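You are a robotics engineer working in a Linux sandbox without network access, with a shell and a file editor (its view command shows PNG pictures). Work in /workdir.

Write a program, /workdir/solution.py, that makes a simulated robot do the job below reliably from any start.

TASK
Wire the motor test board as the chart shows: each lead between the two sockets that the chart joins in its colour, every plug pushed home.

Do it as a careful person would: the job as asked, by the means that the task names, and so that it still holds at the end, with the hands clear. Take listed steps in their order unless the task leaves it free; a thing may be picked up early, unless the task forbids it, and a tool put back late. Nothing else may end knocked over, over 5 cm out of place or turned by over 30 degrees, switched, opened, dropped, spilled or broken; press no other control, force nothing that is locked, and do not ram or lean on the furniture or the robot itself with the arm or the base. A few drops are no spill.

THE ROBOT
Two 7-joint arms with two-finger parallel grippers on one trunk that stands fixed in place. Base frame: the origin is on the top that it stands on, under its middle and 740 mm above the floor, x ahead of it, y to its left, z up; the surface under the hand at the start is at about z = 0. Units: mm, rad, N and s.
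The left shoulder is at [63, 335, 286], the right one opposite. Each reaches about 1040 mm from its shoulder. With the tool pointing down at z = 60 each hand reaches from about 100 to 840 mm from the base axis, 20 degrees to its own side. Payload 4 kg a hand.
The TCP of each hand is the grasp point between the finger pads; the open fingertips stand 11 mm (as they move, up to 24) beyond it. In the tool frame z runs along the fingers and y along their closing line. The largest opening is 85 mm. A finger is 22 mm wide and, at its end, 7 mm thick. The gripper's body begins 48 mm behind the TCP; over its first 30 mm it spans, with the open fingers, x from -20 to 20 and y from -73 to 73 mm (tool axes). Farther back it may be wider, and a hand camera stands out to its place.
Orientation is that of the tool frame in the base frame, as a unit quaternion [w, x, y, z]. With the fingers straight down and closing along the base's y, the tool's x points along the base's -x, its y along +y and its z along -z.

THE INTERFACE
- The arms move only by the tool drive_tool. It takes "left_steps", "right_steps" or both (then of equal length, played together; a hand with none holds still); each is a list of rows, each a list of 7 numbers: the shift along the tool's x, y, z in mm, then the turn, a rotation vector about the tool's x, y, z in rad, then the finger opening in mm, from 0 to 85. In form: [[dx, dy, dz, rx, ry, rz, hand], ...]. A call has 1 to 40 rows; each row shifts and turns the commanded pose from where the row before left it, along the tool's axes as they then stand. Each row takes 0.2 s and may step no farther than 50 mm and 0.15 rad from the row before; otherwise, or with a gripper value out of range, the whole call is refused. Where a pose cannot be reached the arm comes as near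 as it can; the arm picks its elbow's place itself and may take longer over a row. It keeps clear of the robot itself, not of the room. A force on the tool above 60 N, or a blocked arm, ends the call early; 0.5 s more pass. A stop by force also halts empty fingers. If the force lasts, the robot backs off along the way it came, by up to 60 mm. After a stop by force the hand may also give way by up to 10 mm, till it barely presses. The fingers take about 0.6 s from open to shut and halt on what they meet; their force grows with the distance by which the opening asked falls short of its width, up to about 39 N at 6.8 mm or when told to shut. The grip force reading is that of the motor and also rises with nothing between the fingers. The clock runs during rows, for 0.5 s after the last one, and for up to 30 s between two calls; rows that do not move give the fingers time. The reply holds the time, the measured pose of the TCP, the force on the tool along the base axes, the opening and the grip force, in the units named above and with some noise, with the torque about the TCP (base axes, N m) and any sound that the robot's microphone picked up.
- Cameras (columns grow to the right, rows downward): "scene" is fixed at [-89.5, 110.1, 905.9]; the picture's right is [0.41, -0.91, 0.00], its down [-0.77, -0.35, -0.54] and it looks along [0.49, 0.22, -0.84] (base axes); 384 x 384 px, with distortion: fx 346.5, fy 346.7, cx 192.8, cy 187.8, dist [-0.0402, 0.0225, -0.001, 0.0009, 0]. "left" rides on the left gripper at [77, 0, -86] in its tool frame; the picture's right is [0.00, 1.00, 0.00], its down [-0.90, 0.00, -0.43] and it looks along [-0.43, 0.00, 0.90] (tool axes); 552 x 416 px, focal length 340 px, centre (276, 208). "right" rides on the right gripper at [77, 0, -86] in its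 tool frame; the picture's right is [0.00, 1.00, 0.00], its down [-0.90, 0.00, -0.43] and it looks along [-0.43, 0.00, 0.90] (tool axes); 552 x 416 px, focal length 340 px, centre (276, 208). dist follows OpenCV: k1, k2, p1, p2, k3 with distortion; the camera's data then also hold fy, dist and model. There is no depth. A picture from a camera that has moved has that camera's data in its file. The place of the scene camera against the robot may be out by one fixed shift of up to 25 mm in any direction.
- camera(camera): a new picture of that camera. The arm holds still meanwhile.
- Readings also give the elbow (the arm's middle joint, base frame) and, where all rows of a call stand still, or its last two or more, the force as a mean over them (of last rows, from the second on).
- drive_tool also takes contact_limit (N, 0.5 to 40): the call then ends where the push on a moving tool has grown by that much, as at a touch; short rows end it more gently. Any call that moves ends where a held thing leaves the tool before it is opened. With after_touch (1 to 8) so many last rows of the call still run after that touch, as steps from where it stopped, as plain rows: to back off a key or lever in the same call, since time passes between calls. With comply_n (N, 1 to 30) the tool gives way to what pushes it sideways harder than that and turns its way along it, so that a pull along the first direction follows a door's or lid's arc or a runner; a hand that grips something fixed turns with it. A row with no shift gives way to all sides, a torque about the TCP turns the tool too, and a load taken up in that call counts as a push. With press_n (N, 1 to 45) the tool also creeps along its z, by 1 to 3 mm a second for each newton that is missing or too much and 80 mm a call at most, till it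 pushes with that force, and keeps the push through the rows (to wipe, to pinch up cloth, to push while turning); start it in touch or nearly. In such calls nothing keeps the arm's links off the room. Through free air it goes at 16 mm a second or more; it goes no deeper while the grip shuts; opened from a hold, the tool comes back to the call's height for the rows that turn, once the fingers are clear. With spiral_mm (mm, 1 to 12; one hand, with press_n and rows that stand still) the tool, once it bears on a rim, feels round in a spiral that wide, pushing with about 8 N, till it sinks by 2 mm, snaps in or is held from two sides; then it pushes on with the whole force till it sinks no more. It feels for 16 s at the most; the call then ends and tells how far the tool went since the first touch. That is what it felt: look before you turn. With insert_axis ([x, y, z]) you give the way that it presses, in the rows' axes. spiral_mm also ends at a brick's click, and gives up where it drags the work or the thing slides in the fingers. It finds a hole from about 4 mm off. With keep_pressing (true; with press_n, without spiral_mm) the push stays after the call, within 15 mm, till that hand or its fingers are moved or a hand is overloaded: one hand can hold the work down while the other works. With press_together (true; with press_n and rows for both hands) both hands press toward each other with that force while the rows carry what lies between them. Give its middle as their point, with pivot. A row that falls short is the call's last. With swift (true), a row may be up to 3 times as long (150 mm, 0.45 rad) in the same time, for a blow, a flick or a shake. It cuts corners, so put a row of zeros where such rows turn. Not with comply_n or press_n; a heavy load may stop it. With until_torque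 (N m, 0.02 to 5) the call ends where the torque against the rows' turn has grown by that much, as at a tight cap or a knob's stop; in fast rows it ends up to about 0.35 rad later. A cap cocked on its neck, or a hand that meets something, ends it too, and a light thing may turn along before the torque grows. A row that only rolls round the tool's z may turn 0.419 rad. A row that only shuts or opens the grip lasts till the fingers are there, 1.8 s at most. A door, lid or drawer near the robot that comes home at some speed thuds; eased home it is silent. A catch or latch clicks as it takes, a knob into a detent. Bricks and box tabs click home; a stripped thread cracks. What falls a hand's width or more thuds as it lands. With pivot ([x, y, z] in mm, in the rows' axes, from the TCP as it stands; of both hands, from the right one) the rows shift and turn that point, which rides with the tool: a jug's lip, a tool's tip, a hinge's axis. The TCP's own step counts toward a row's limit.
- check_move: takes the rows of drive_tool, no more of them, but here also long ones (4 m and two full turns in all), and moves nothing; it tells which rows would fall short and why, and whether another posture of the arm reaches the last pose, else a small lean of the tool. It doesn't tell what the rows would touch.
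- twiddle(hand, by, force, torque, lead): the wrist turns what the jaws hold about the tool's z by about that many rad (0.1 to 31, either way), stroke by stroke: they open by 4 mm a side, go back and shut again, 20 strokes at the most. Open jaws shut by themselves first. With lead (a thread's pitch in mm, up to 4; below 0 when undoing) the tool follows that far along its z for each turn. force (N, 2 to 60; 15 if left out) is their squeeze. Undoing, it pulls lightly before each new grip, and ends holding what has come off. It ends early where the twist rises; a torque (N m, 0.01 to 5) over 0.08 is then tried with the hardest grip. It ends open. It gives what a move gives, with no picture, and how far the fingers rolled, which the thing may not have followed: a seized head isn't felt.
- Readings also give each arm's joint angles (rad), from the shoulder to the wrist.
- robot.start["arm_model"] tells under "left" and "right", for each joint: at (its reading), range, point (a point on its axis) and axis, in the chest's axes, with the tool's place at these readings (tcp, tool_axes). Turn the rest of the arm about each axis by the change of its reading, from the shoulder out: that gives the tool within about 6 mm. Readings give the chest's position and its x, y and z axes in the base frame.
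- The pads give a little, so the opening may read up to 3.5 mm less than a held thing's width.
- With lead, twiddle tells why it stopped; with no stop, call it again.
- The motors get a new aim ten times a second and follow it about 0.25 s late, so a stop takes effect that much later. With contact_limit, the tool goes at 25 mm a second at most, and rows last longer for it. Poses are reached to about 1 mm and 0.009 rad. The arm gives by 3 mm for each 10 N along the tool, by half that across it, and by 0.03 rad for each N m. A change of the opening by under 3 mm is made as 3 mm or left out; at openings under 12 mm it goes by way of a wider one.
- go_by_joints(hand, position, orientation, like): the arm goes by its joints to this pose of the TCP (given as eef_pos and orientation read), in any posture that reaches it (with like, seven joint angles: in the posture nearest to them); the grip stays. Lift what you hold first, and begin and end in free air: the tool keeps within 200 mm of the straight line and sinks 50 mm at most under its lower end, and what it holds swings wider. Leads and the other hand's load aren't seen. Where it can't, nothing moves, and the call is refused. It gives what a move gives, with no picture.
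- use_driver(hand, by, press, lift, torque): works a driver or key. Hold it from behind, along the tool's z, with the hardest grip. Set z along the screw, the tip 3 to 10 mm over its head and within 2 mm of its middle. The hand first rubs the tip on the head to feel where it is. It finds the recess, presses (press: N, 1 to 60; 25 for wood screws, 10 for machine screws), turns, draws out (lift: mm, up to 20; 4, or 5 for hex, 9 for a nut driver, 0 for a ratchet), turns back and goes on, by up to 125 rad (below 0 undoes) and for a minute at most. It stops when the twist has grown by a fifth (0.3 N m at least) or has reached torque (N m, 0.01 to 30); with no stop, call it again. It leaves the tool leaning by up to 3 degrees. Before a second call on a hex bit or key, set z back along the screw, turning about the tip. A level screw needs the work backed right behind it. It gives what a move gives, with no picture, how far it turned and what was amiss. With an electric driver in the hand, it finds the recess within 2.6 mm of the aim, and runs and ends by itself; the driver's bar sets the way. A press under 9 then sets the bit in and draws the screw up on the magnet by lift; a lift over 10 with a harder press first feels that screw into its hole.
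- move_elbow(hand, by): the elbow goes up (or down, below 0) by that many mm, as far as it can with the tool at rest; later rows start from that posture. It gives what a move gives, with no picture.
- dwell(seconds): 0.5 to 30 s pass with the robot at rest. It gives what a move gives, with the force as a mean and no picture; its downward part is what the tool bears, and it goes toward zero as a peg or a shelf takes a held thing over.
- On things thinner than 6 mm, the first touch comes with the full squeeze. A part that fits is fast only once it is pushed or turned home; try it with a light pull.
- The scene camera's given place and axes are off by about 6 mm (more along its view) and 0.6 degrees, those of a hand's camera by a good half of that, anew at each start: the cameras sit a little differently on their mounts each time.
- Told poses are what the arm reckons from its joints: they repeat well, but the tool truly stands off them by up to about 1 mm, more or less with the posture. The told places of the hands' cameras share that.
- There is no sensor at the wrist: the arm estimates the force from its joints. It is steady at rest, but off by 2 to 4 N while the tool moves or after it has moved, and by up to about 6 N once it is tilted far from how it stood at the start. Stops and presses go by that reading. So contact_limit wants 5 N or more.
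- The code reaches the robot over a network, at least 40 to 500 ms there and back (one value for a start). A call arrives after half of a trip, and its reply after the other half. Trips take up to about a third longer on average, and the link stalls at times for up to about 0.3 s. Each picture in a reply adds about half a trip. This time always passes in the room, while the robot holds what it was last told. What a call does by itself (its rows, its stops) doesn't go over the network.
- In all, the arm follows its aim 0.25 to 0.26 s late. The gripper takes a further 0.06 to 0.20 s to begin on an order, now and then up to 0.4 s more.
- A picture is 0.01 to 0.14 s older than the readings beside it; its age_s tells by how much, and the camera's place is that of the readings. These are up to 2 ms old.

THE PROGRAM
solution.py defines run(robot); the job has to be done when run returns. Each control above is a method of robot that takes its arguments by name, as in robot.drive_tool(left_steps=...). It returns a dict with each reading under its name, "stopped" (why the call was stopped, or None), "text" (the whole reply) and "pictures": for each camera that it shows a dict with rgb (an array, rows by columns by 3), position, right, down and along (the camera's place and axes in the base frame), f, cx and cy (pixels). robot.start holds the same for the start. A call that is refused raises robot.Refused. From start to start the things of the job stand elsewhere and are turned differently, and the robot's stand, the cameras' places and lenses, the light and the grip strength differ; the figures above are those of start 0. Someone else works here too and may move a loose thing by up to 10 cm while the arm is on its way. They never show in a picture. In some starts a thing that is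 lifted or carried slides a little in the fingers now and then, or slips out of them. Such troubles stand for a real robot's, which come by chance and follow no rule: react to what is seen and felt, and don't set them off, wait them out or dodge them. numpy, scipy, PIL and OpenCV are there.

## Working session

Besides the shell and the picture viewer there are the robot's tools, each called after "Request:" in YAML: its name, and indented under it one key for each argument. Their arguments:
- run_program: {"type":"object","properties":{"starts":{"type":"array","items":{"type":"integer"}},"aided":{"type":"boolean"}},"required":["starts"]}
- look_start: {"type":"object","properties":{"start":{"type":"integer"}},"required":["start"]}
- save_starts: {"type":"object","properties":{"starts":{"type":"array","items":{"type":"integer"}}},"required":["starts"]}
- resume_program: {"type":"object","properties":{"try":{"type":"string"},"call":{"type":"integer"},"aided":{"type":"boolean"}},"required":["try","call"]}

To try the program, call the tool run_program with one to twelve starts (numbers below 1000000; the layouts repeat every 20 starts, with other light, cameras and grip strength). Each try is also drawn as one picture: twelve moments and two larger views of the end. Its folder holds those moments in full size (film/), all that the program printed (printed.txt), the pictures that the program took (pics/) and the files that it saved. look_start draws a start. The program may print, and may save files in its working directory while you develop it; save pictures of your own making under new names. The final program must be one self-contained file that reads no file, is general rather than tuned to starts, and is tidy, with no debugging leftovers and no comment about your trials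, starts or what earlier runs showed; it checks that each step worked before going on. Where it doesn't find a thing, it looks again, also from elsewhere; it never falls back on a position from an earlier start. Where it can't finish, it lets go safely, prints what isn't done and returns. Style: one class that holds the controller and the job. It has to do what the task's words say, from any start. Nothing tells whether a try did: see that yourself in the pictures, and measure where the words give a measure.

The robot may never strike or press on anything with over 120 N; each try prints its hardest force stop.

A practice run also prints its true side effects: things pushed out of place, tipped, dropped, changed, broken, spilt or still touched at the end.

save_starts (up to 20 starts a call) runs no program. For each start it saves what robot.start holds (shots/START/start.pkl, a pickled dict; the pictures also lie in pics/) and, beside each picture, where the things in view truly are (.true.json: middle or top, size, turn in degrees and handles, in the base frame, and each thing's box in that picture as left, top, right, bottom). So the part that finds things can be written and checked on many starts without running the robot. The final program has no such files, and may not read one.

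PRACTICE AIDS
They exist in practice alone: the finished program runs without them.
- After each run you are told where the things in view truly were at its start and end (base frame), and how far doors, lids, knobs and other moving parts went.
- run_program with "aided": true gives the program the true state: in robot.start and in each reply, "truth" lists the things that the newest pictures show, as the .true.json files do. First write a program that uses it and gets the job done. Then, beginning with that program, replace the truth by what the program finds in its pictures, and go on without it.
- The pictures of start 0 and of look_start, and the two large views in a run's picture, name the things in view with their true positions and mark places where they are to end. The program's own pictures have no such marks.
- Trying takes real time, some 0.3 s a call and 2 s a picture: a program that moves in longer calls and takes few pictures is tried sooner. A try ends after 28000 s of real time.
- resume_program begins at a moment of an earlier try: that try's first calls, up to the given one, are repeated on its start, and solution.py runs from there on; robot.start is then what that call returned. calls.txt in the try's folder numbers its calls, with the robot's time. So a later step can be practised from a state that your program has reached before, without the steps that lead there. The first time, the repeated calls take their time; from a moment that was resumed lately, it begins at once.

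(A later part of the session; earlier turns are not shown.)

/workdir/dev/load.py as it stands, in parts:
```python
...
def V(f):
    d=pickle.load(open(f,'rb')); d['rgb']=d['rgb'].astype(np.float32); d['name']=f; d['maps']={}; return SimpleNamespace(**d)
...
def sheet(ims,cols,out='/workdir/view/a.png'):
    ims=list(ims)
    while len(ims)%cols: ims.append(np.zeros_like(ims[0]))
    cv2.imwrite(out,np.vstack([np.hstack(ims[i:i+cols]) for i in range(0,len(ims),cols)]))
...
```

```bash
cd /workdir/dev; cat src/85_pick.py; cat src/00_head.py
```

```text
    # Picking a lead up

    def best_pick(self, plugs, views, hands):
        """The best of the ways to take one of these lying plugs from above: cost, hand, tool pose and plug."""
        holds, hold_costs = flat_holds()
        options = [(40, None, None, None)]
        for plug, hand in itertools.product(plugs, hands):
            middle = plug.pose[:3, 3]
            poses = posed(frame(plug.pose[:3, 2] * [1, 1, 0], UP), middle) @ np.linalg.inv(holds)
            floor = BOARD_TOP if middle[2] > BOARD_TOP else 0
            costs = (self.awkward(hand, poses, 22, 1, 20, floor) + self.awkward(hand, shifted(poses, 45 * UP), 30, 3, 10)
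                     + self.awkward(hand, shifted(poses, 150 * UP), 85, 3) + hold_costs
                     + 40 * clutter(views, self.colour, plug.pose) + 30 * max(1.6 - plug.merit, 0)
                     + 3 * sum(np.sum(length(poses[:, :3, 3] - place) < [[4], [30]], 0) for place in self.shunned))
            pose = poses[costs.argmin()]
            options.append((costs.min() + self.resting_pose(OTHER[hand], *above(pose))[0] / 3, hand, pose, plug.pose))
        return min(options, key=lambda option: option[0])

    def plug_near(self, views, plug, reach, turn):
        """The lying plug of the lead in work that these views show near where it was seen, turned this much at most."""
        middle = to_board(self.board, plug[:3, 3])[:2]
        plugs = lying_plugs(views, self.colour, self.board, middle - reach, middle + reach,
                            bearing(plug[:3, 2]) + np.arange(-turn, turn, 0.19))
        if not plugs:
            raise Trouble(f"the {self.colour} plug is not where it was seen")
        return max(plugs, key=lambda seen: seen.merit - length(seen.pose[:3, 3] - plug[:3, 3]) / 400)

    def survey(self):
        """Find the best way to take the lead in work: in the latest views of the table, else in new ones."""
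        for spots in ((), *SURVEYS):
            if spots:
                self.overview = [self.look(on_board(self.board, [x, y, 0]), 420) for x, y in spots]
            if self.overview:
                plugs = lying_plugs(self.overview, self.colour, self.board, (-380, -520), (330, 520))
                _, hand, pose, plug = self.best_pick(plugs, self.overview, HANDS)
                if hand:
                    return hand, pose, plug
        raise Trouble(f"no {self.colour} plug is seen within reach")

    def pick(self):
        """Take the lead by a plug from above, and lift it till it hangs."""
        hand, pose, plug = self.survey()
        try:
            plug = self.pinch(hand, pose, plug)
        except Trouble:
            self.shunned.append(pose[:3, 3])
            raise
        self.lift(hand, plug)

    def pinch(self, hand, pose, plug):
        """Come down on a lying plug, looking again on the way, and grip it; gives its pose."""
        self.rest(OTHER[hand], *above(pose))
        for height, opening, reach, turn in ((150, 85.0, 110, np.pi), (45, 30.0, 20, 0.38)):
            self.opening[hand] = opening
            self.travel(hand, shifted(pose, UP * height))
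            views = [self.picture(hand)]
            _, _, pose, plug = self.best_pick([self.plug_near(views, plug, reach, turn)], views, [hand])
            if pose is None:
                raise Trouble(f"the {self.colour} plug cannot be reached")
        self.travel(hand, shifted(pose, UP * 45))
        self.opening[hand] = 22.0
        self.move(hand, shifted(pose, UP * 20), step=8)
        blocked = self.drive(self.ways({hand: pose}, step=4), contact_limit=9)
        if not blocked or self.pose(hand)[2, 3] < pose[2, 3] + 2:
            self.grip(hand, 0)
        if not 10 < self.width(hand) < 14:
            self.grip(hand, 22)
            raise Trouble(f"the fingers missed the {self.colour} plug")
        self.held[hand] = np.linalg.inv(pose) @ plug
        return plug

    def lift(self, hand, plug):
        """Lift a plug, if possible towards its lead's middle, till the lead hangs."""
        self.move(hand, shifted(self.pose(hand), 60 * UP), step=25, gentle=True)
        back, height, turn = combinations([100, 50, 0, -50], [290, 260], [0, -0.5, 0.5])
        tops = posed(leaning(azimuth_of(self.pose(hand)) + turn), plug[:3, 3] - np.outer(back, plug[:3, 2]) + np.outer(height, UP))
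        options = [self.ways({hand: top}, step=25, gentle=True) for top in tops]
        costs = [self.awkward(hand, ways[hand][3:], 12).max() for ways in options] - (back + height) / 100 + np.abs(turn)
        if costs.min() < 90:
            self.follow(options[costs.argmin()])

    def lay_down(self, hand):
        """Lay the lead that hangs from the hand on the table, where its plug can be taken again with ease."""
        x, y, way = combinations(np.arange(-200, 201, 40), [-300, -250, -200, 200, 250, 300], [0, np.pi])
        plugs = posed(frame(heading(self.board[2] + way), UP), on_board(self.board, np.column_stack([x, y, 0 * x + 6])))
        holds, _ = flat_holds()
        lows = shifted(plugs, 24 * UP) @ np.linalg.inv(holds[int(self.held[hand][0, 2] < 0)])
        highs = shifted(lows, 230 * UP - 170 * plugs[:, :3, 2])
        retakes = plugs @ np.linalg.inv(holds[0])
        costs = (self.awkward(hand, lows, 30) + self.awkward(hand, highs, 30) + self.awkward(hand, shifted(lows, 100 * UP), 30)
                 + np.min([self.awkward(taker, retakes, 22, 1, 60, 0) + self.awkward(taker, shifted(retakes, 150 * UP), 85)
                           for taker in HANDS], 0) + length(highs[:, :3, 3] - self.pose(hand)[:3, 3]) / 400)
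        if self.overview:
            costs += [20 * clutter(self.overview, self.colour, plug) for plug in plugs]
        self.rest(OTHER[hand], highs[costs.argmin()], lows[costs.argmin()])
        self.travel(hand, highs[costs.argmin()])
        self.move(hand, lows[costs.argmin()], step=15)

    # Passing it between the hands

    def hanging_places(self, taker):
        """For each side from which this hand may come, the roomiest place for it to watch and take a hanging plug."""
        x, y, z, azimuth = combinations(np.arange(-200, 201, 40), np.arange(-360, 361, 40), [130, 170, 210], around(24))
        centres = on_board(self.board, np.column_stack([x, y, z]))
        ground = to_board(self.board, centres - np.multiply.outer([0, 1.3, 2], heading(azimuth) * z[:, None]))
        gaps = box_gaps(ground * [1, 1, 0], np.concatenate([BOARD_BOXES, BENCH_BOXES[1:]]))
        costs = np.hypot(x, y) / 500 + crowded(gaps, -np.inf, 70).sum(0) / 2 + 100 * ((gaps[0] < 70) & (z < 200))

        def poses(hand, stand):
            return station(centres[costs < 100], azimuth[costs < 100] + np.pi * (hand != taker), *stand)

        holder, takes, holds = OTHER[taker], (*REACH_IN, *WATCH, LET_GO, ABREAST), (HOLD_FLAT, HOLD_UPRIGHT, ABREAST)
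        for hand, stand in [*itertools.product([taker], takes), *itertools.product([holder], holds), (taker, HOLD_UPRIGHT), (holder, LET_GO)]:
            costs[costs < 100] += self.awkward(hand, poses(hand, stand), 85, 15, 50)
        for pair in [*itertools.product(takes[:-1], [HOLD_UPRIGHT]), (ABREAST, ABREAST)]:
            costs[costs < 100] += crowded(self.apart({taker: poses(taker, pair[0]), holder: poses(holder, pair[1])}), 5, 30)
        best = costs.reshape(-1, 24).argmin(0) * 24 + np.arange(24)
        return SimpleNamespace(centres=centres[best], azimuths=azimuth[best], costs=costs[best],
                               abreast=abreast(centres[best], azimuth[best] + np.pi * (taker == "right")))

    def stand(self, hand, stand, taker):
        centre, azimuth = self.plan.hang[taker]
        return station(centre, azimuth + np.pi * (hand != taker), *stand)

    def stands(self, stand, taker):
        return {hand: self.stand(hand, stand, taker) for hand in HANDS}

    def watch(self, hand):
        """Look at the hanging plug from two sides in turn till it is still; gives its pose and the last views."""
        views, last = [], None
        for stand, least in zip(WATCH * 7, np.linspace(1.25, 0.9, 14)):
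            self.travel(hand, self.stand(hand, stand, hand))
            views = [*views[-1:], self.picture(hand)]
            plug = hanging_plug(views, self.colour, self.plan.hang[hand][0], least) if len(views) == 2 else None
            if plug is not None and last is not None and length(plug[:3, 3] - last[:3, 3]) < 2:
                return plug, views
            last = plug
        raise Trouble(f"no {self.colour} plug is seen to hang still")

    def reach_for(self, hand, plug, bulge):
        """The best tool pose for taking a hanging plug pin down, whose cable bulges this far towards the hand."""
        turn, slant, roll = combinations(np.radians(np.arange(-60, 61, 5)), SLANT + np.radians([0, 2, 4, 6, 8]),
                                         np.radians([0, -14, 14]))
        azimuth = self.plan.hang[hand][1]
        faces = posed(frame(plug[:3, 2], heading(azimuth + turn)), plug[:3, 3])
        poses = faces @ posed(turned(np.outer(roll, [1, 0, 0])), 0) @ np.linalg.inv(holding(slant, GRIP_POINT))
        askew = np.abs(wrap(4 * bearing(faces[:, :3, 0] @ plug[:3, :3]))) / 4
        cable = plug[:3, 3] + bulge * heading(azimuth) + np.outer(np.arange(90, 140, 4), UP)
        brushing = np.maximum(2 - box_gaps(placed(np.linalg.inv(poses), cable), HAND_BACK).min(1), 0)
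        gaps = self.apart({hand: poses, OTHER[hand]: self.pose(OTHER[hand])})
        costs = (self.awkward(hand, poses, 85) + self.awkward(hand, backed(poses, 30), 85) + crowded(gaps, 5, 20)
                 + 8 * askew ** 2 + np.abs(turn) + 7 * (slant - SLANT) + 5 * np.abs(roll) + brushing / 3)
        if costs.min() >= 100:
            raise Trouble(f"the hanging {self.colour} plug cannot be reached")
        return poses[costs.argmin()]

    def close_in(self, hand, bulge):
        """Bring the open fingers round the hanging plug without pushing it away; gives its pose."""
        for extra, least in ((0, 0.2), (8, 0.15), (16, 0.1)):
            plug, views = self.watch(hand)
            self.move(hand, backed(self.reach_for(hand, plug, bulge + extra), 30), step=25)
            plug, _ = fit_plug([*views, self.picture(hand)], self.colour, plug, [3, 3, 3, 0.15, 0.15, 0.2])
            self.move(hand, self.reach_for(hand, plug, bulge + extra), step=10)
            seen, support = fit_plug([self.picture(hand)], self.colour, plug, [3, 3, 3, 0.03, 0.03, 0.1])
            if support > least and length(seen[:3, 3] - plug[:3, 3]) < 6:
                return seen
        raise Trouble(f"the hanging {self.colour} plug is not seen between the fingers")

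    def take(self, hand):
        """Take the plug that hangs from the other hand, pin down."""
        holder = OTHER[hand]
        self.opening[hand] = 85.0
        flat = slant_of(self.held[holder]) > 1
        self.travel(holder, self.stand(holder, HOLD_FLAT if flat else HOLD_UPRIGHT, hand))
        plug = self.close_in(hand, 0 if flat else 10)
        self.grip(hand, 0)
        if not 10 < self.width(hand) < 13.5:
            self.grip(hand, 85)
            raise Trouble(f"the fingers missed the hanging {self.colour} plug")
        hold = np.linalg.inv(self.pose(hand)) @ plug
        self.held[hand] = holding(slant_of(hold), hold[:3, 3] * [1, 0, 1])
        self.check_hold(hand, self.picture(hand))
        self.follow(self.ways(self.stands(ABREAST, hand), step=25))

    def check_hold(self, hand, view):
        """See how the plug sits in the fingers now."""
        expected = self.pose(hand) @ self.held[hand]
        plug, _ = fit_plug([view], self.colour, expected, [2, 0.7, 2, 0.02, 0.03, 0.02])
        self.held[hand] = np.linalg.inv(self.pose(hand)) @ plug

    def hand_over(self, hand):
        """Let this hand's plug go, so that it hangs from the other hand."""
        taker = hand if self.winding(self.stands(ABREAST, hand))[1] == self.winding(self.poses())[1] else OTHER[hand]
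        self.carry(self.stands(ABREAST, taker))
        self.follow(self.ways({hand: self.stand(hand, LET_GO, taker),
                               OTHER[hand]: self.stand(OTHER[hand], HOLD_UPRIGHT, taker)}, step=25))
        self.grip(hand, 85)
        self.move(hand, backed(self.pose(hand), 50), step=15)
"""Wire the motor test board as its chart shows.

A plug that lies flat cannot be pushed into an upright socket with the grip that
picked it up, so each lead is passed between the hands: one lifts it by a plug,
the other takes the plug that hangs down, then the first lets go and takes its
own plug again as it hangs. Both plugs, now held pin down, are set in and pushed home.
"""
import contextlib
import itertools
import re
from types import SimpleNamespace

import cv2
import numpy as np
from scipy import ndimage
from scipy.optimize import least_squares
from scipy.sparse.csgraph import dijkstra
from scipy.spatial import KDTree
from scipy.spatial.transform import Rotation

HANDS = ("left", "right")
OTHER = {"left": "right", "right": "left"}
UP = np.array([0.0, 0.0, 1.0])

# The board, in its own frame: x away from the user, y to the left (mm).
BOARD_TOP = 30.0
BOARD_HALF = np.array([120.0, 130.0])
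SOCKET_RADIUS = 8.0
SOCKETS = {
    "COM": (40, 100), "LOW": (40, 60), "MED": (40, 20), "HIGH": (40, -20),
    "RUN": (40, -60), "START": (40, -100), "N": (-30, 105), "3": (-30, 52),
    "2": (-30, 17), "1": (-30, -18), "A": (-30, -70), "B": (-30, -105),
    "L": (-85, 105), "IN": (-85, 52),
}
SOCKET_XY = np.array(list(SOCKETS.values()), float)
# What stands on it, as boxes (low corner, high corner): itself, motor, shaft, switch, capacitor.
BOARD_BOXES = np.array([
    [[-120, -130, 0], [120, 130, BOARD_TOP]], [[63, -27, 0], [124, 25, 90]],
    [[80, -62, 0], [107, -27, 73]], [[-100, -23, 0], [-69, 23, 47]],
    [[-101, -106, 0], [-69, -67, 50]]], float)

# What stands round it: table, wall, chart (in three steps), leaning card (four), spare parts (three).
BENCH_BOXES = np.array([
    [[-2000, -2000, -999], [2000, 2000, 0]], [[410, -2000, 0], [500, 2000, 2000]],
    [[248, -172, 0], [410, 172, 70]], [[277, -172, 0], [410, 172, 160]], [[305, -172, 0], [410, 172, 370]],
    [[165, 361, 0], [410, 750, 70]], [[203, 361, 0], [410, 750, 140]], [[243, 361, 0], [410, 750, 210]],
    [[283, 361, 0], [410, 750, 280]], [[-74, 394, 0], [-41, 432, 44]], [[2, 389, 0], [48, 432, 48]],
    [[-80, 490, 0], [110, 800, 70]]], float)
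# Spots (board frame) over which the leads are looked for: beside the board, on and before it, farther out.
SURVEYS = (((-40, -240), (120, -240), (120, 260), (-40, 260)), ((-150, -110), (40, -70), (40, 70), (-150, 110)),
           ((-140, -330), (160, -330), (160, 330), (-140, 330)))

# Lead colours: hue and its leeway (degrees), least saturation. The board's face is cream.
HUES = {"red": (4, 10, 0.13), "brown": (23, 8, 0.05), "yellow": (51, 8, 0.16), "green": (124, 30, 0.06),
        "blue": (-137, 20, 0.09), "purple": (-91, 20, 0.07)}
COLOURS = (*HUES, "white")
WARM = np.array([1.12, 1.0, 0.84])      # the light that the table throws back
CREAM = np.array([1.012, 1.0, 0.932])

# A plug, about the middle of its square body, with z along its pin (mm).
BODY_HALF = np.array([6.0, 6.0, 14.0])
BEVEL, COLLAR_RADIUS, PIN_RADIUS, PIN_TIP = 1.0, 3.3, 1.65, 28.0
# How far from home a plug may seem to stand, how far apart a lead's plugs may be, and the height that clears the cables.
PROUD, TETHER, OVERHEAD = 1.8, 140.0, 125.0

# A plug is held pin down at a slant to the fingers, so that its cable clears the palm.
SLANT = np.radians(32)
GRIP_POINT = np.array([-1.5, 0.0, 21.0])
FINGERTIP = np.array([11.0, 0.0, 24.5])
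# Stations of a hand about the place where a plug hangs: turn and lean (degrees), outwards and up (mm).
HOLD_FLAT, HOLD_UPRIGHT = (0, 15, 66, 212), (0, 10, 38, 166)
ABREAST, LET_GO = (0, 25, 70, 110), (0, 40, 65, 45)
WATCH = ((18, 35, 88, 87), (-18, 35, 88, 87))
REACH_IN = ((15, 32, 12, 18), (-15, 32, 12, 18), (0, 45, 15, 15))

# The arm's links, how far its elbow may stray, and the hand camera's place and axes in the tool frame.
UPPER_ARM, FOREARM, WRIST, ELBOW_PLAY = 421.0, 314.5, 310.0, 100.0
JOINT_SIGNS = {"left": np.ones(7), "right": np.array([-1, 1, -1, 1, -1, 1, -1])}
CAMERA_AT = np.array([77.0, 0.0, -86.0])
CAMERA_AXES = np.array([[0, -0.903, -0.43], [1, 0, 0], [0, -0.43, 0.903]])
# Corners on the outside of a finger: half its width, how far behind the pad's face, and z.
FINGER_CORNERS = np.array([[11, 7, 24], [11, 7, 8], [8, 14, 17], [8, 14, 4], [8, 15, -9], [8, 22, -19], [19, 10, -22],
                           [13, 40, -21], [13, 47, -28], [19, 18, -40], [13, 53, -45], [13, 56, -62]], float)
# The box on the back of the hand, which a held plug's cable has to pass.
HAND_BACK = np.array([[[-55, -18, -117], [55, 18, -81]]], float)
# The hand's bulk as balls (x, y, z, radius) in the tool frame.
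HAND_BALLS = np.array([
    [0, 0, -12, 20], [0, 25, -28, 19], [0, -25, -28, 19], [0, 46, -62, 23], [0, -46, -62, 23],
    [0, 0, -75, 32], [-42, 0, -99, 23], [80, 0, -97, 25], [58, 30, -151, 28], [58, -30, -151, 28],
    [0, 0, -120, 41], [0, 0, -165, 43], [0, 0, -215, 45], [0, 0, -265, 47]], float)
```

```bash
cd /workdir/dev; cat sum.py f.sh hook.py inject.py; ls /workdir/runs | tail -20; python sum.py 029_start63 | tail -70 | cut -c1-200
```

```text
import subprocess,sys,re
# sum.py RUN...: one line per lead
for run in sys.argv[1:]:
    t=subprocess.run(['python','brief.py',run],capture_output=True,text=True).stdout; print('##',run); last=None; o=''
    for l in t.split('\n'):
        m=re.match(r'== (\d+) (\w+) \[(.*?)\](.*)',l)
        if not m: continue
        if m[2]!=last: o+=f'\n{m[1]} {m[2]}'; last=m[2]
        r=m[4]; k=[]
        for w in re.findall(r'!! TROUBLE.*|SPIRAL|P\d\d|~\w+|p-?[\d.]+|\d+STOP|\d+SHORT|nohang|ok=False|[A-Z0-9]+:-?[\d.]+|[htc]\(\d+',r):
            if w[:2] in('h(','t(','c('):
                if w[0]!='h' and int(w[2:])>3: k.append(w+')')
            elif ':' in w and not w.startswith('!!'):
                if float(w.split(':')[1])>0.4: k.append(w)
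            elif w not in('P26','~snap'): k.append(w.replace('!! TROUBLE',f'!{m[1]}')[:48].replace('SPIRAL','S'))
        if ':' in r and '!!' not in r: k.append(f"n{len(re.findall(r'[A-Z0-9]+:',r))}")
        o+=' '+(' '.join(k) or '.')
    print(o.strip())
#!/bin/sh
# f.sh RUN FROM TO [extra grep -v pattern]
awk -v a=$2 -v b=$3 '{n=$1; if($1=="==")n=$2; if(n+0>0)c=n+0; if(c>=a&&c<=b)print}' /workdir/runs/$1/log.txt | grep -v " pic \|board shift\|travel<watch\|no hanging${4:+\|$4}" | sed 's/; the commanded pose.*//; s/ (the readings are.*//' | cut -c1-${W:-190}


# ---- dev hook (not part of the final program)
import pickle, time, traceback, sys
np.set_printoptions(precision=1, suppress=True, linewidth=170)
LEADS, TROUBLES, RESUME = @LEADS@, @TROUBLES@, @RESUME@
LOG = open('log.txt', 'w')
def log(*a): print(*a, file=LOG, flush=True)
def stack(n, skip=2):
    f = sys._getframe(skip); who = []
    while f and len(who) < n:
        if f.f_code.co_name not in ('drive', 'follow', 'move', 'call', '<genexpr>', 'advance', 'wire', 'work', 'run', 'wrapped'): who.append(f.f_code.co_name)
        f = f.f_back
    return who
class Spy:
    def __init__(s, robot): s.r = robot; s.start = robot.start; s.Refused = robot.Refused; s.n = RESUME or 0; s.t0 = time.time(); s.states = {}
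    def __getattr__(s, name):
        def call(**kw):
            s.n += 1
            who = stack(2)
            try: rep = getattr(s.r, name)(**kw)
            except s.Refused as e:
                print('REFUSED', name, str(e)[:100]); log(f'{s.n} REFUSED {name} {e}'); raise
            if name == 'camera':
                if 'heard' in rep.get('text', ''): log(f"{s.n} CAMERA heard", rep['text'][:200])
                return rep
            opts = ' '.join(f"{k[0] if k.endswith('steps') else k}={len(v) if k.endswith('steps') else v}" for k, v in kw.items() if k not in ('like', 'orientation', 'position', 'insert_axis'))
            line = f"{s.n} t={rep.get('t'):.0f} {name if name != 'drive_tool' else ''} {'<'.join(who)} {opts}"
            for h in HANDS:
                if h + '_steps' in kw or kw.get('hand') == h:
                    line += f" | {np.array(rep[h+'_eef_pos'])} F{np.array(rep[h+'_force'])} w{rep[h+'_gripper_width']}"
            for h in HANDS:
                if JOB.board is not None:
                    w, x, y, z = rep[h + '_orientation']; P = posed(Rotation.from_quat([x, y, z, w]).as_matrix(), np.array(rep[h + '_eef_pos'], float))
                    e = np.array(rep[h + '_elbow']); d = length(e - posture(JOB.shoulder[h], P).elbow); g = 410 - to_board(JOB.board, e)[0]
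                    if d > 170 or g < 140: line += f' ELB{h[0]}{d:.0f}/{g:.0f}'
            if rep.get('stopped'): line += ' STOP ' + str(rep['stopped'])[:100]
            extra = [l for l in rep.get('text', '').split('\n') if not l.startswith(('left_', 'right_', 't:', 'chest', 'truth', 'stopped', 'right joints allow', 'left joints allow', 'stops so far', 'hardest press')) and l.strip()]
            if extra: line += ' TXT ' + ' / '.join(extra)[:260]
            log(line)
            return rep
        return call
_fit = fit_plug
def fit_plug(views, colour, plug, leeway, expected=None):
    r = _fit(views, colour, plug, leeway, expected)
    who = stack(1)[0]
    if who not in ('lying_plugs', 'standing_plug', 'hanging_plug'):
        JOB.note(who, r[0], r[1])
    return r
_hang = hanging_plug
def hanging_plug(views, colour, centre, least):
    r = _hang(views, colour, centre, least)
    if r is None: log('   no hanging plug')
    else: JOB.note(f'hang {r[:3,3]-centre}', r, 0)
    return r
_height = standing_plug
def standing_plug(views, colour, socket, *az):
    r = _height(views, colour, socket, *az)
    if az: JOB.note(f'proud {r[1]:.1f}', posed(frame(-UP, heading(r[0])), socket + UP * (14 + r[1])), 0, colour)
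    return r
_shift = board_shift
def board_shift(view, board):
    r = _shift(view, board); log('   board shift', r); return r
class Done(Exception): pass
class Dev(Wiring):
    k = 0; leads = 0; troubles = 0
    def note(s, what, P, support, colour=None):
        line = f"   {what} sup{support:.2f} at {P[:3,3]} pin {P[:3,2]*57.3}"
        ts = [t for t in s.now.get('truth') or [] if t['name'] == (colour or s.colour) + ' plug']
        if ts:
            c = P[:3, 3] + 3 * P[:3, 2]; t = min(ts, key=lambda t: length(c - t['centre']))
            line += f" ERR {c - t['centre']} tilt {np.degrees(np.arccos(-P[2,2])):.0f}/{t.get('tilt')}"
        elif what.startswith('proud'): line += ' ERR [0] tilt -'
        log(line)
    def check_hold(s, hand, view):
        super().check_hold(hand, view); h = s.held[hand]
        log(f"   hold {hand} {h[:3,3]} slant {np.degrees(slant_of(h)):.1f} ok={insertable(h)}")
    def inspect(s):
        super().inspect(); log('   inspect', ' '.join(f'{k}:{v[1]:.1f}' for k, v in s.standing.items() if k in s.plugged), len(s.cables))
    def closer_views(s, socket):
        log('   closer', socket, 'home' if socket in s.home else 'proud' if socket in s.plugged else 'empty', s.standing.get(socket)); return super().closer_views(socket)
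    def clear_shift(s, *a):
        r = super().clear_shift(*a)
        if stack(1)[0] == 'plug_first': log('   column', r)
        return r
    def picture(s, hand):
        v = super().picture(hand); s.k += 1
        d = dict(vars(v)); d['maps'] = {}; d['rgb'] = v.rgb.astype(np.uint8)
        d.update(board=s.board, pose={h: s.pose(h) for h in HANDS}, truth=s.now.get('truth'), t=s.now['t'], call=s.robot.n, width=s.now[hand + '_gripper_width'], colour=s.colour, held=dict(s.held), plugged=set(s.plugged), plan=s.plan, cables=s.cables)
        who = [w for w in stack(4) if w not in ('look', 'see_plug')][0]
        v.name = f'v{s.robot.n:04d}_{who}_{hand[0]}'
        pickle.dump(d, open(v.name + '.pkl', 'wb')); log(f'{s.robot.n} pic {v.name}')
        return v
    def advance(s):
        s.robot.states[s.robot.n] = pickle.dumps({k: v for k, v in vars(s).items() if k not in ('robot', 'now', 'overview')})
        s.robot.states['now', s.robot.n] = {k: v for k, v in s.now.items() if k != 'pictures'}
        pickle.dump(s.robot.states, open('states.pkl', 'wb'))
        log(f'== {s.robot.n} advance {s.colour} held={list(s.held)} plugged={sorted(s.plugged)}')
        try: super().advance()
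        except Trouble as e:
            log('!! TROUBLE', e); s.troubles += 1
            if s.troubles > TROUBLES: print(s.robot.n, e); raise Done
            raise
        except (ValueError, cv2.error):
            log('!! TROUBLE BUG', traceback.format_exc()); raise
    def wire(s, colour):
        super().wire(colour); s.leads += 1
        if s.leads >= LEADS: raise Done
    def find_board(s):
        if not RESUME: super().find_board(); log('board', s.board * [1, 1, 57.3], s.camera_error, s.white)
    def read_chart(s):
        if not RESUME: super().read_chart()
def run(robot):
    global JOB
    spy = Spy(robot)
    if RESUME:
        import base64
        job = Dev.__new__(Dev); job.robot = spy; job.now = robot.start; job.overview = []
        vars(job).update(pickle.loads(base64.b64decode(@STATE@))); job.leads = job.troubles = 0; job.snapped = False; vars(job).setdefault('home', set(job.plugged))
    else: job = Dev(spy)
    JOB = job
    try:
        if RESUME: job.wire(job.colour)
        job.work()
    except Done: pass
    except Exception: print(traceback.format_exc()[-600:])
    print('end t', job.now['t'], 'wall', round(time.time() - spy.t0), 'calls', spy.n, 'plugged', len(job.plugged))
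    pickle.dump({k: v for k, v in vars(job).items() if k not in ('robot', 'now', 'overview')}, open('state.pkl', 'wb'))

DROPS = dict(red='hang', white='second', purple='hang', green='second', blue='hang')
def drop(s, hand):
    DROPS.pop(s.colour); log('!! DROP', s.colour, hand, to_board(s.board, s.pose(hand)[:3, 3]))
    for w in (60, 60, 0): s.now = s.robot.drive_tool(**{hand + '_steps': [[0, 0, 0, 0, 0, 0, w]]})
    raise Trouble('a plug has slipped from the fingers')
def watch(s, hand):
    if DROPS.get(s.colour) == 'hang': drop(s, OTHER[hand])
    return Wiring.watch(s, hand)
def plug_second(s, hand, *a):
    if DROPS.get(s.colour) == 'second': drop(s, hand)
    return Wiring.plug_second(s, hand, *a)
Dev.watch, Dev.plug_second = watch, plug_second
_run = run
def run(robot):
    DROPS.update(red='hang', white='second', purple='hang', green='second', blue='hang'); _run(robot)
025_start57
025_start59
026_start45
027_start45
028_start60
028_start61
028_start62
028_start63
028_start64
028_start65
028_start66
028_start67
028_start68
028_start69
028_start70
028_start71
029_start62
029_start63
029_start65
029_start72
## 029_start63
24 yellow . . . . p1.5 P35 p0.0 p-0.2 n2
115 red . ~thud !125 a plug has slipped from the fingers n2 . . . . . . p-0.2 S p0.0 n4
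243 white . . . . S p0.5 !306 a plug has slipped from the fingers 1:0.5 n5 p0.5 !318 the fingers missed the plug in socket 1 ~closer1proud n5 p0.2 !341 the fingers missed the plug in socket 1 ~closer1
425 purple . ~thud !443 a plug has slipped from the fingers LOW:0.5 n4 . . . . p0.2 p-0.8 LOW:0.5 n6
545 green . . . . p0.0 !598 a plug has slipped from the fingers LOW:0.5 n7 ~pop ~pop . p-0.2 p-0.2 ~closerBhome LOW:0.5 n7
670 blue . ~thud !690 a plug has slipped from the fingers LOW:0.5 n7 . . . . p0.8 !770 a hand fell short of its pose !775 a hand fell short of its pose !780 a hand fell short of its pose LOW:0.5 N:0.8
937 brown . . . . p1.8 P35 p-0.8 p-1.0 ~closerCOMhome LOW:0.5 COM:0.8 n11
1028 yellow !1028 no way to bring the yellow lead to its soc !1028 no way to bring the yellow lead to its soc !1028 no way to bring the yellow lead to its soc !1028 no way to bring the yellow lead to 
1028 purple ~pop . . 1054SHORT 1055SHORT 1056SHORT !1053 the left hand cannot reach its pose 1058SHORT 1059SHORT !1057 the left hand cannot reach its pose 1061SHORT 1062SHORT !1060 the left hand canno
```

```bash
cd /workdir/dev; W=170 ./f.sh 029_start63 296 372 "sup\|hold " | head -90
```

```text
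296 t=647  set_in<insert r=6 contact_limit=6 | [259.4 -79.6  73.5] F[0.9 1.2 2.6] w12.0 STOP stopped in row 6 (right hand): the force on the tool changed by as much as wa
297 t=650  press<set_in r=6 press_n=15 spiral_mm=6 | [258.9 -79.3  65. ] F[1.9 0.3 2.4] w12.0 STOP stopped in row 6 (right hand): it sank and bears again, or is held from
298 t=652  press<push_home r=6 press_n=26 | [258.8 -79.5  60.2] F[ 1.1 -4.3 27.2] w12.0 TXT heard: snap
299 t=654  grip<leave r=1 | [259.4 -78.8  60.7] F[2.3 0.5 2.7] w17.6
301 t=657  withdraw<leave r=17 contact_limit=15 | [271.  -95.6  91.6] F[ 2.5  5.9 -0.3] w18.9 STOP stopped in row 6 (right hand): the force on the tool changed by as much
302 t=659  withdraw<leave r=9 contact_limit=15 | [309.1 -77.7  94.2] F[-3.1 -2.1  0.6] w18.9
303 t=662  withdraw<leave r=14 contact_limit=15 | [319.6 -93.8 132.7] F[ 0.3  5.5 -2. ] w18.9 STOP stopped in row 7 (right hand): the force on the tool changed by as much
304 t=664  withdraw<leave r=9 contact_limit=15 | [319.7 -96.2 139.3] F[ 1.9 -0.9  0.7] w18.9 STOP stopped in row 3 (right hand): the force on the tool changed by as much 
305 t=666  withdraw<leave r=11 contact_limit=25 | [309.7 -76.2  95.1] F[ 1.3 -2.8  4.4] w18.9
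306 t=672  withdraw<leave r=14 contact_limit=25 | [ 341.6 -134.   193.5] F[ 1.3 -0.2  0. ] w18.9
== 306 advance white held=['left'] plugged=['1', '2', '3', 'HIGH', 'MED']
!! DROP white left [-13.7  83.8 162.8]
307 t=673  drop<plug_second l=1 | [269.   33.6 162.7] F[0.4 1.1 0.4] w60.5
308 t=674  drop<plug_second l=1 | [269.   33.6 162.7] F[0.3 1.1 0.6] w60.5
309 t=676  drop<plug_second l=1 | [268.9  33.6 162.7] F[0.4 1.1 0.5] w0.0
!! TROUBLE a plug has slipped from the fingers
310 t=676  grip<regroup l=1 | [268.9  33.6 162.6] F[0.4 1.2 0.5] w22.0
== 310 advance white held=[] plugged=['1', '2', '3', 'HIGH', 'MED']
311 t=681  travel<rest l=17 | [406.1 536.3 357.2] F[-0.6  0.1 -0.5] w22.0
312 t=684  travel<look r=9 | [ 289.7 -134.4  226.6] F[ 1.8 -0.1  0.3] w85.2
314 t=691  travel<look r=31 | [237.7 -65.9 231. ] F[ 0.6 -0.6 -1.2] w85.2
316 t=694  travel<rest l=8 | [164.  721.9 354.9] F[-0.3  1.9  0.6] w22.0
317 t=695  travel<look r=4 | [273.8  50.5 220.4] F[ 0.6 -0.3 -0.3] w85.2
   inspect 2:0.0 MED:-0.2 HIGH:-0.2 3:0.0 1:0.5 402
== 318 advance white held=[] plugged=['1', '2', '3', 'HIGH', 'MED']
319 t=706  travel<rest r=29 | [  54.7 -733.1  355.8] F[ 1.8  0.3 -0.3] w85.2
320 t=708 move_elbow raise_elbows<travel hand=right by=28.63566386548871 | [  54.5 -733.   355.8] F[ 1.6  0.5 -0.4] w85.2
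321 t=715  travel<regrip l=30 | [ 214.5 -152.7  188.5] F[ 0.   1.5 -0.3] w24.8
322 t=722  regrip<unplug l=32 contact_limit=12 | [247.7 -80.5  61.6] F[-1.  -0.3  1.3] w24.8
323 t=723  grip<regrip l=1 | [247.7 -80.6  61.6] F[-0.7  0.   1.6] w16.8
324 t=725  grip<leave l=1 | [247.6 -80.7  61.6] F[-0.7 -0.2  1.3] w18.9
326 t=732  withdraw<leave l=17 contact_limit=15 | [ 217.5 -153.3  189.7] F[0.3 1.6 0.2] w18.9
!! TROUBLE the fingers missed the plug in socket 1
== 326 advance white held=[] plugged=['1', '2', '3', 'HIGH', 'MED']
327 t=734  travel<look l=2 | [ 252.5 -138.8  223.2] F[-0.7  1.6  0.1] w85.2
329 t=736  travel<look l=8 | [243.6 -29.  232. ] F[-0.2 -0.5 -0.3] w85.2
331 t=745  travel<look l=38 | [274.2  50.3 219.5] F[0.4 0.4 0.5] w85.2
   closer 1 proud (np.float64(-2.481684558602182), np.float64(0.5))
333 t=753  travel<rest l=27 | [ 64.3 736.6 357.4] F[0.5 0.7 0. ] w85.2
334 t=756 go_by_joints settle<travel hand=left | [ 61.1 735.9 355.9] F[ 0.  -0.2  0.1] w85.2
335 t=764  travel<look r=32 | [243.4  17.2 181.3] F[ 0.   0.6 -0.8] w85.2
336 t=765 move_elbow raise_elbows<travel hand=right by=24.868295324470864 | [244.   17.4 181.6] F[ 0.5  0.  -1.2] w85.2
338 t=773  travel<rest r=31 | [  55.7 -733.9  356.6] F[1.3 1.  0.5] w85.2
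339 t=781  travel<look l=32 | [ 244.5 -135.5  192.2] F[0.1 1.3 0.4] w85.2
340 t=782 move_elbow raise_elbows<travel hand=left by=48.68310429079372 | [ 244.2 -135.3  192.5] F[-0.7  1.5 -0.1] w85.2
   inspect 2:0.0 MED:-0.2 HIGH:-0.2 3:0.0 1:0.2 404
== 341 advance white held=[] plugged=['1', '2', '3', 'HIGH', 'MED']
342 t=789  travel<regrip l=10 | [ 258.9 -159.7  188.2] F[0.5 1.3 0.6] w24.4
343 t=796  regrip<unplug l=32 contact_limit=12 | [253.4 -82.1  62.8] F[0.5 0.2 4.4] w24.8
344 t=802  grip<regrip l=1 | [253.9 -81.   63. ] F[0.7 1.  4.5] w15.2
345 t=803  grip<leave l=1 | [253.6 -81.   62.1] F[0.3 0.4 3.4] w19.2
347 t=811  withdraw<leave l=17 contact_limit=15 | [ 258.5 -160.5  188.9] F[-0.6  0.5  0.4] w19.2
!! TROUBLE the fingers missed the plug in socket 1
== 347 advance white held=[] plugged=['1', '2', '3', 'HIGH', 'MED']
348 t=812  travel<look l=3 | [ 253.  -138.5  223.6] F[ 0.3  1.4 -0.6] w84.8
350 t=815  travel<look l=8 | [243.6 -29.1 231.8] F[-0.1  0.5  0.6] w84.8
352 t=824  travel<look l=37 | [274.2  50.9 220.6] F[-0.9  0.1  0.4] w84.8
   closer 1 proud (np.float64(-0.9782920390319617), np.float64(0.25))
354 t=832  travel<rest l=27 | [ 61.8 736.  354.8] F[ 0.2  0.1 -0.5] w84.8
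355 t=840  travel<look r=32 | [243.8  17.1 183.6] F[-0.4 -0.3 -1.8] w85.2
357 t=848  travel<rest r=32 | [  52.8 -733.4  354.5] F[-1.   0.4 -1.1] w85.2
358 t=856  travel<look l=32 | [ 238.6 -136.6  190.4] F[-0.3  0.5 -0.3] w84.8
359 t=858 go_by_joints settle<travel hand=left | [ 242.1 -135.5  192.4] F[-0.7  0.9  0.1] w84.8
   inspect 2:0.0 MED:-0.2 HIGH:-0.2 3:0.0 1:0.5 361
== 360 advance white held=[] plugged=['1', '2', '3', 'HIGH', 'MED']
361 t=865  travel<regrip l=12 | [ 289.1 -152.4  188.8] F[-0.1  0.  -0.1] w24.4
362 t=872  regrip<unplug l=32 contact_limit=12 | [257.7 -80.9  62.7] F[0.8 0.7 1.1] w24.4
363 t=873  grip<regrip l=1 | [257.8 -80.   61.9] F[1.  1.9 0.5] w12.0
364 t=877  unplug<attempt l=18 | [257.5 -79.7  95.6] F[ 1.1  2.1 -0.9] w12.0 TXT heard: pop
366 t=881  rise<attempt l=14 | [267.5 -62.  171.3] F[  4.9   5.  -11.4] w12.0 STOP stopped in row 14 (left hand): the arm was blocked
== 366 advance white held=['left'] plugged=['2', '3', 'HIGH', 'MED']
367 t=892  travel<take l=38 | [400.3 -14.2 381.2] F[0.9 0.4 1.5] w12.0 TXT heard: pop
368 t=895 go_by_joints settle<travel hand=left | [402.7 -12.3 376. ] F[1.  0.9 0.2] w12.0
```

```bash
cd /workdir/dev; cat load.py; ls /workdir/runs/029_start63/ | awk -F_ '{n=substr($1,2)+0; if(n>=300&&n<=370)print}' | tr '\n' ' '
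```

```text
import glob,pickle,time,os,sys
for _f in sorted(glob.glob('/workdir/dev/src/*.py')): pass
exec(compile(''.join(open(f).read() for f in sorted(glob.glob('/workdir/dev/src/*.py'))),'/workdir/solution.py','exec'))
np.set_printoptions(precision=2,suppress=True,linewidth=170)
def V(f):
    d=pickle.load(open(f,'rb')); d['rgb']=d['rgb'].astype(np.float32); d['name']=f; d['maps']={}; return SimpleNamespace(**d)
class Fake:
    """ideal robot for dry runs"""
    class Refused(Exception): pass
    def __init__(s,n):
        s.start=pickle.load(open(f'/workdir/shots/{n}/start.pkl','rb')); s.start['text']=''; s.now=dict(s.start); s.rows=0
        s.job=None
    def set(s,h,T):
        x,y,z,w=Rotation.from_matrix(T[:3,:3]).as_quat(); a=posture(s.job.shoulder[h],T)
        s.now={**s.now,h+'_eef_pos':T[:3,3],h+'_orientation':[w,x,y,z],h+'_joint angles':a.joints*JOINT_SIGNS[h],h+'_elbow':a.elbow}
    def drive_tool(s,**kw):
        for h in HANDS:
            if h+'_steps' in kw:
                T=s.job.pose(h); W=[]
                for r in kw[h+'_steps']:
                    assert np.linalg.norm(r[:3])<=50 and np.linalg.norm(r[3:6])<=.15
                    T=T@posed(turned(r[3:6]),np.array(r[:3])); W.append(T)
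                s.set(h,T); W=np.array(W); s.rows+=len(W); a=posture(s.job.shoulder[h],W)
                s.worst=min(getattr(s,'worst',9),a.ease.min()); s.gap=min(getattr(s,'gap',999),s.job.room(h,W,40).min())
        return s.now
    def camera(s,camera): return s.now
    def dwell(s,seconds): return s.now
BOARDS={0:(450,260,-45),1:(380,192,-45),2:(344,153,-45),3:(281,-50,0),4:(333,-100,0),5:(334,3,0),14:(450,335,-45),16:(283,-94,0),19:(485,299,-45)}
import json
def truth(n):
    out={}
    for f in glob.glob(f'/workdir/shots/{n%20}/pics/*.true.json'):
        for t in json.load(open(f))['things']:
            if t['name'].endswith('plug'): out[(t['name'].split()[0],*t['centre'])]=t
    return [(k[0],np.array(k[1:]),t) for k,t in out.items()]
def load_run(d):
    st=pickle.load(open(d+'/state.pkl','rb')); vs=[V(f) for f in sorted(glob.glob(d+'/v*.pkl'))]
    return st,vs,int(d.rstrip('/').split('start')[-1])
def survey():
    for d in sorted(glob.glob('/workdir/runs/009_start*')+glob.glob('/workdir/runs/010_start*')):
        st,vs,n=load_run(d); b=st['board']
        W={h:board_white([v for v in vs if 'cal' in v.name and v.hand==h][-4:],b) for h in HANDS}
        vs=[corrected(v,st['camera_error'][v.hand]) for v in vs]
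        for v in vs: v.white=W[v.hand]
        yield n,b,vs
def crop(v,colour,T,half=32,size=200,maps=True,text=''):
    c=project(v,T[:3,3]); sc=v.f/((T[:3,3]-v.position)@v.axes[:,2]); k=size/(2*half*sc)
    M=np.array([[k,0,size/2-k*c[0]],[0,k,size/2-k*c[1]]]); im=cv2.warpAffine(np.clip(v.rgb,0,255).astype(np.uint8),M,(size,size),flags=cv2.INTER_CUBIC)[:,:,::-1].copy()
    pts,ways,ends=plug_outline((v.position-T[:3,3])@T[:3,:3])
    for p,e in zip(project(v,placed(T,pts))@M[:,:2].T+M[:,2],ends): cv2.circle(im,tuple((p*8).astype(int).tolist()),8,(0,255,0) if e else (255,0,255),-1,cv2.LINE_AA,3)
    cv2.putText(im,text,(2,12),0,.4,(0,255,255),1)
    if not maps: return im
    m=cv2.warpAffine(coloured(v,colour),M,(size,size)); return np.vstack([im,np.repeat((m*255).astype(np.uint8)[...,None],3,2)])
def sheet(ims,cols,out='/workdir/view/a.png'):
    ims=list(ims)
    while len(ims)%cols: ims.append(np.zeros_like(ims[0]))
    cv2.imwrite(out,np.vstack([np.hstack(ims[i:i+cols]) for i in range(0,len(ims),cols)]))
def old(f,x=np.load('/workdir/runs/005_start3/x.npy')):
    r=pickle.load(open(f,'rb')); h,p=list(r['pictures'].items())[0]; v=corrected(view_of(p,h),x[:6] if h=='right' else x[7:13]); v.white=np.array([1.03,1,.93]); v.truth=r.get('truth'); return v
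def run_views(run,*kinds):
    return [V(f) for f in sorted(glob.glob(f'/workdir/runs/{run}/v*.pkl')) if not kinds or any(f'_{k}_' in f for k in kinds)]
def true_plug(v,near,colour=None):
    ts=[t for t in v.truth or [] if t['name']==(colour or v.colour)+' plug']
    if not ts: return None
    t=min(ts,key=lambda t:length(near-t['centre'])); return t if length(near-t['centre'])<70 else None
def restore(run,call,cls=None):
    S=pickle.load(open(f'/workdir/runs/{run}/states.pkl','rb')); r=Fake(int(run.split('start')[1])%20); j=(cls or Wiring)(r); r.job=j
    vars(j).update(pickle.loads(S[call])); j.now=r.now=S['now',call]; return j
v0300_leave_r.pkl v0313_inspect_r.pkl v0315_inspect_r.pkl v0318_inspect_r.pkl v0325_leave_l.pkl v0328_inspect_l.pkl v0330_inspect_l.pkl v0332_inspect_l.pkl v0337_closer_views_r.pkl v0341_closer_views_l.pkl v0346_leave_l.pkl v0349_inspect_l.pkl v0351_inspect_l.pkl v0353_inspect_l.pkl v0356_closer_views_r.pkl v0360_closer_views_l.pkl v0365_unplug_l.pkl v0370_watch_r.pkl 
```

```bash
cd /workdir/dev; export OMP_NUM_THREADS=1; cat > t_v.py <<'E'
# t_v.py RUN CALL... : sheet of the saved views at these calls
import sys
from load import *
run=sys.argv[1]; ims=[]
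for c in sys.argv[2:]:
    r=run
    if ':' in c: r,c=c.split(':')
    for f in glob.glob(f'/workdir/runs/{r}/v{int(c):04d}_*.pkl'):
        im=np.clip(V(f).rgb,0,255).astype(np.uint8)[:,:,::-1].copy(); cv2.putText(im,os.path.basename(f),(4,14),0,.5,(0,255,255),1); ims.append(im)
sheet(ims,min(3,len(ims)))
E
python t_v.py 029_start63 313 315 318 325 346 365
```

```text
(no output)
```

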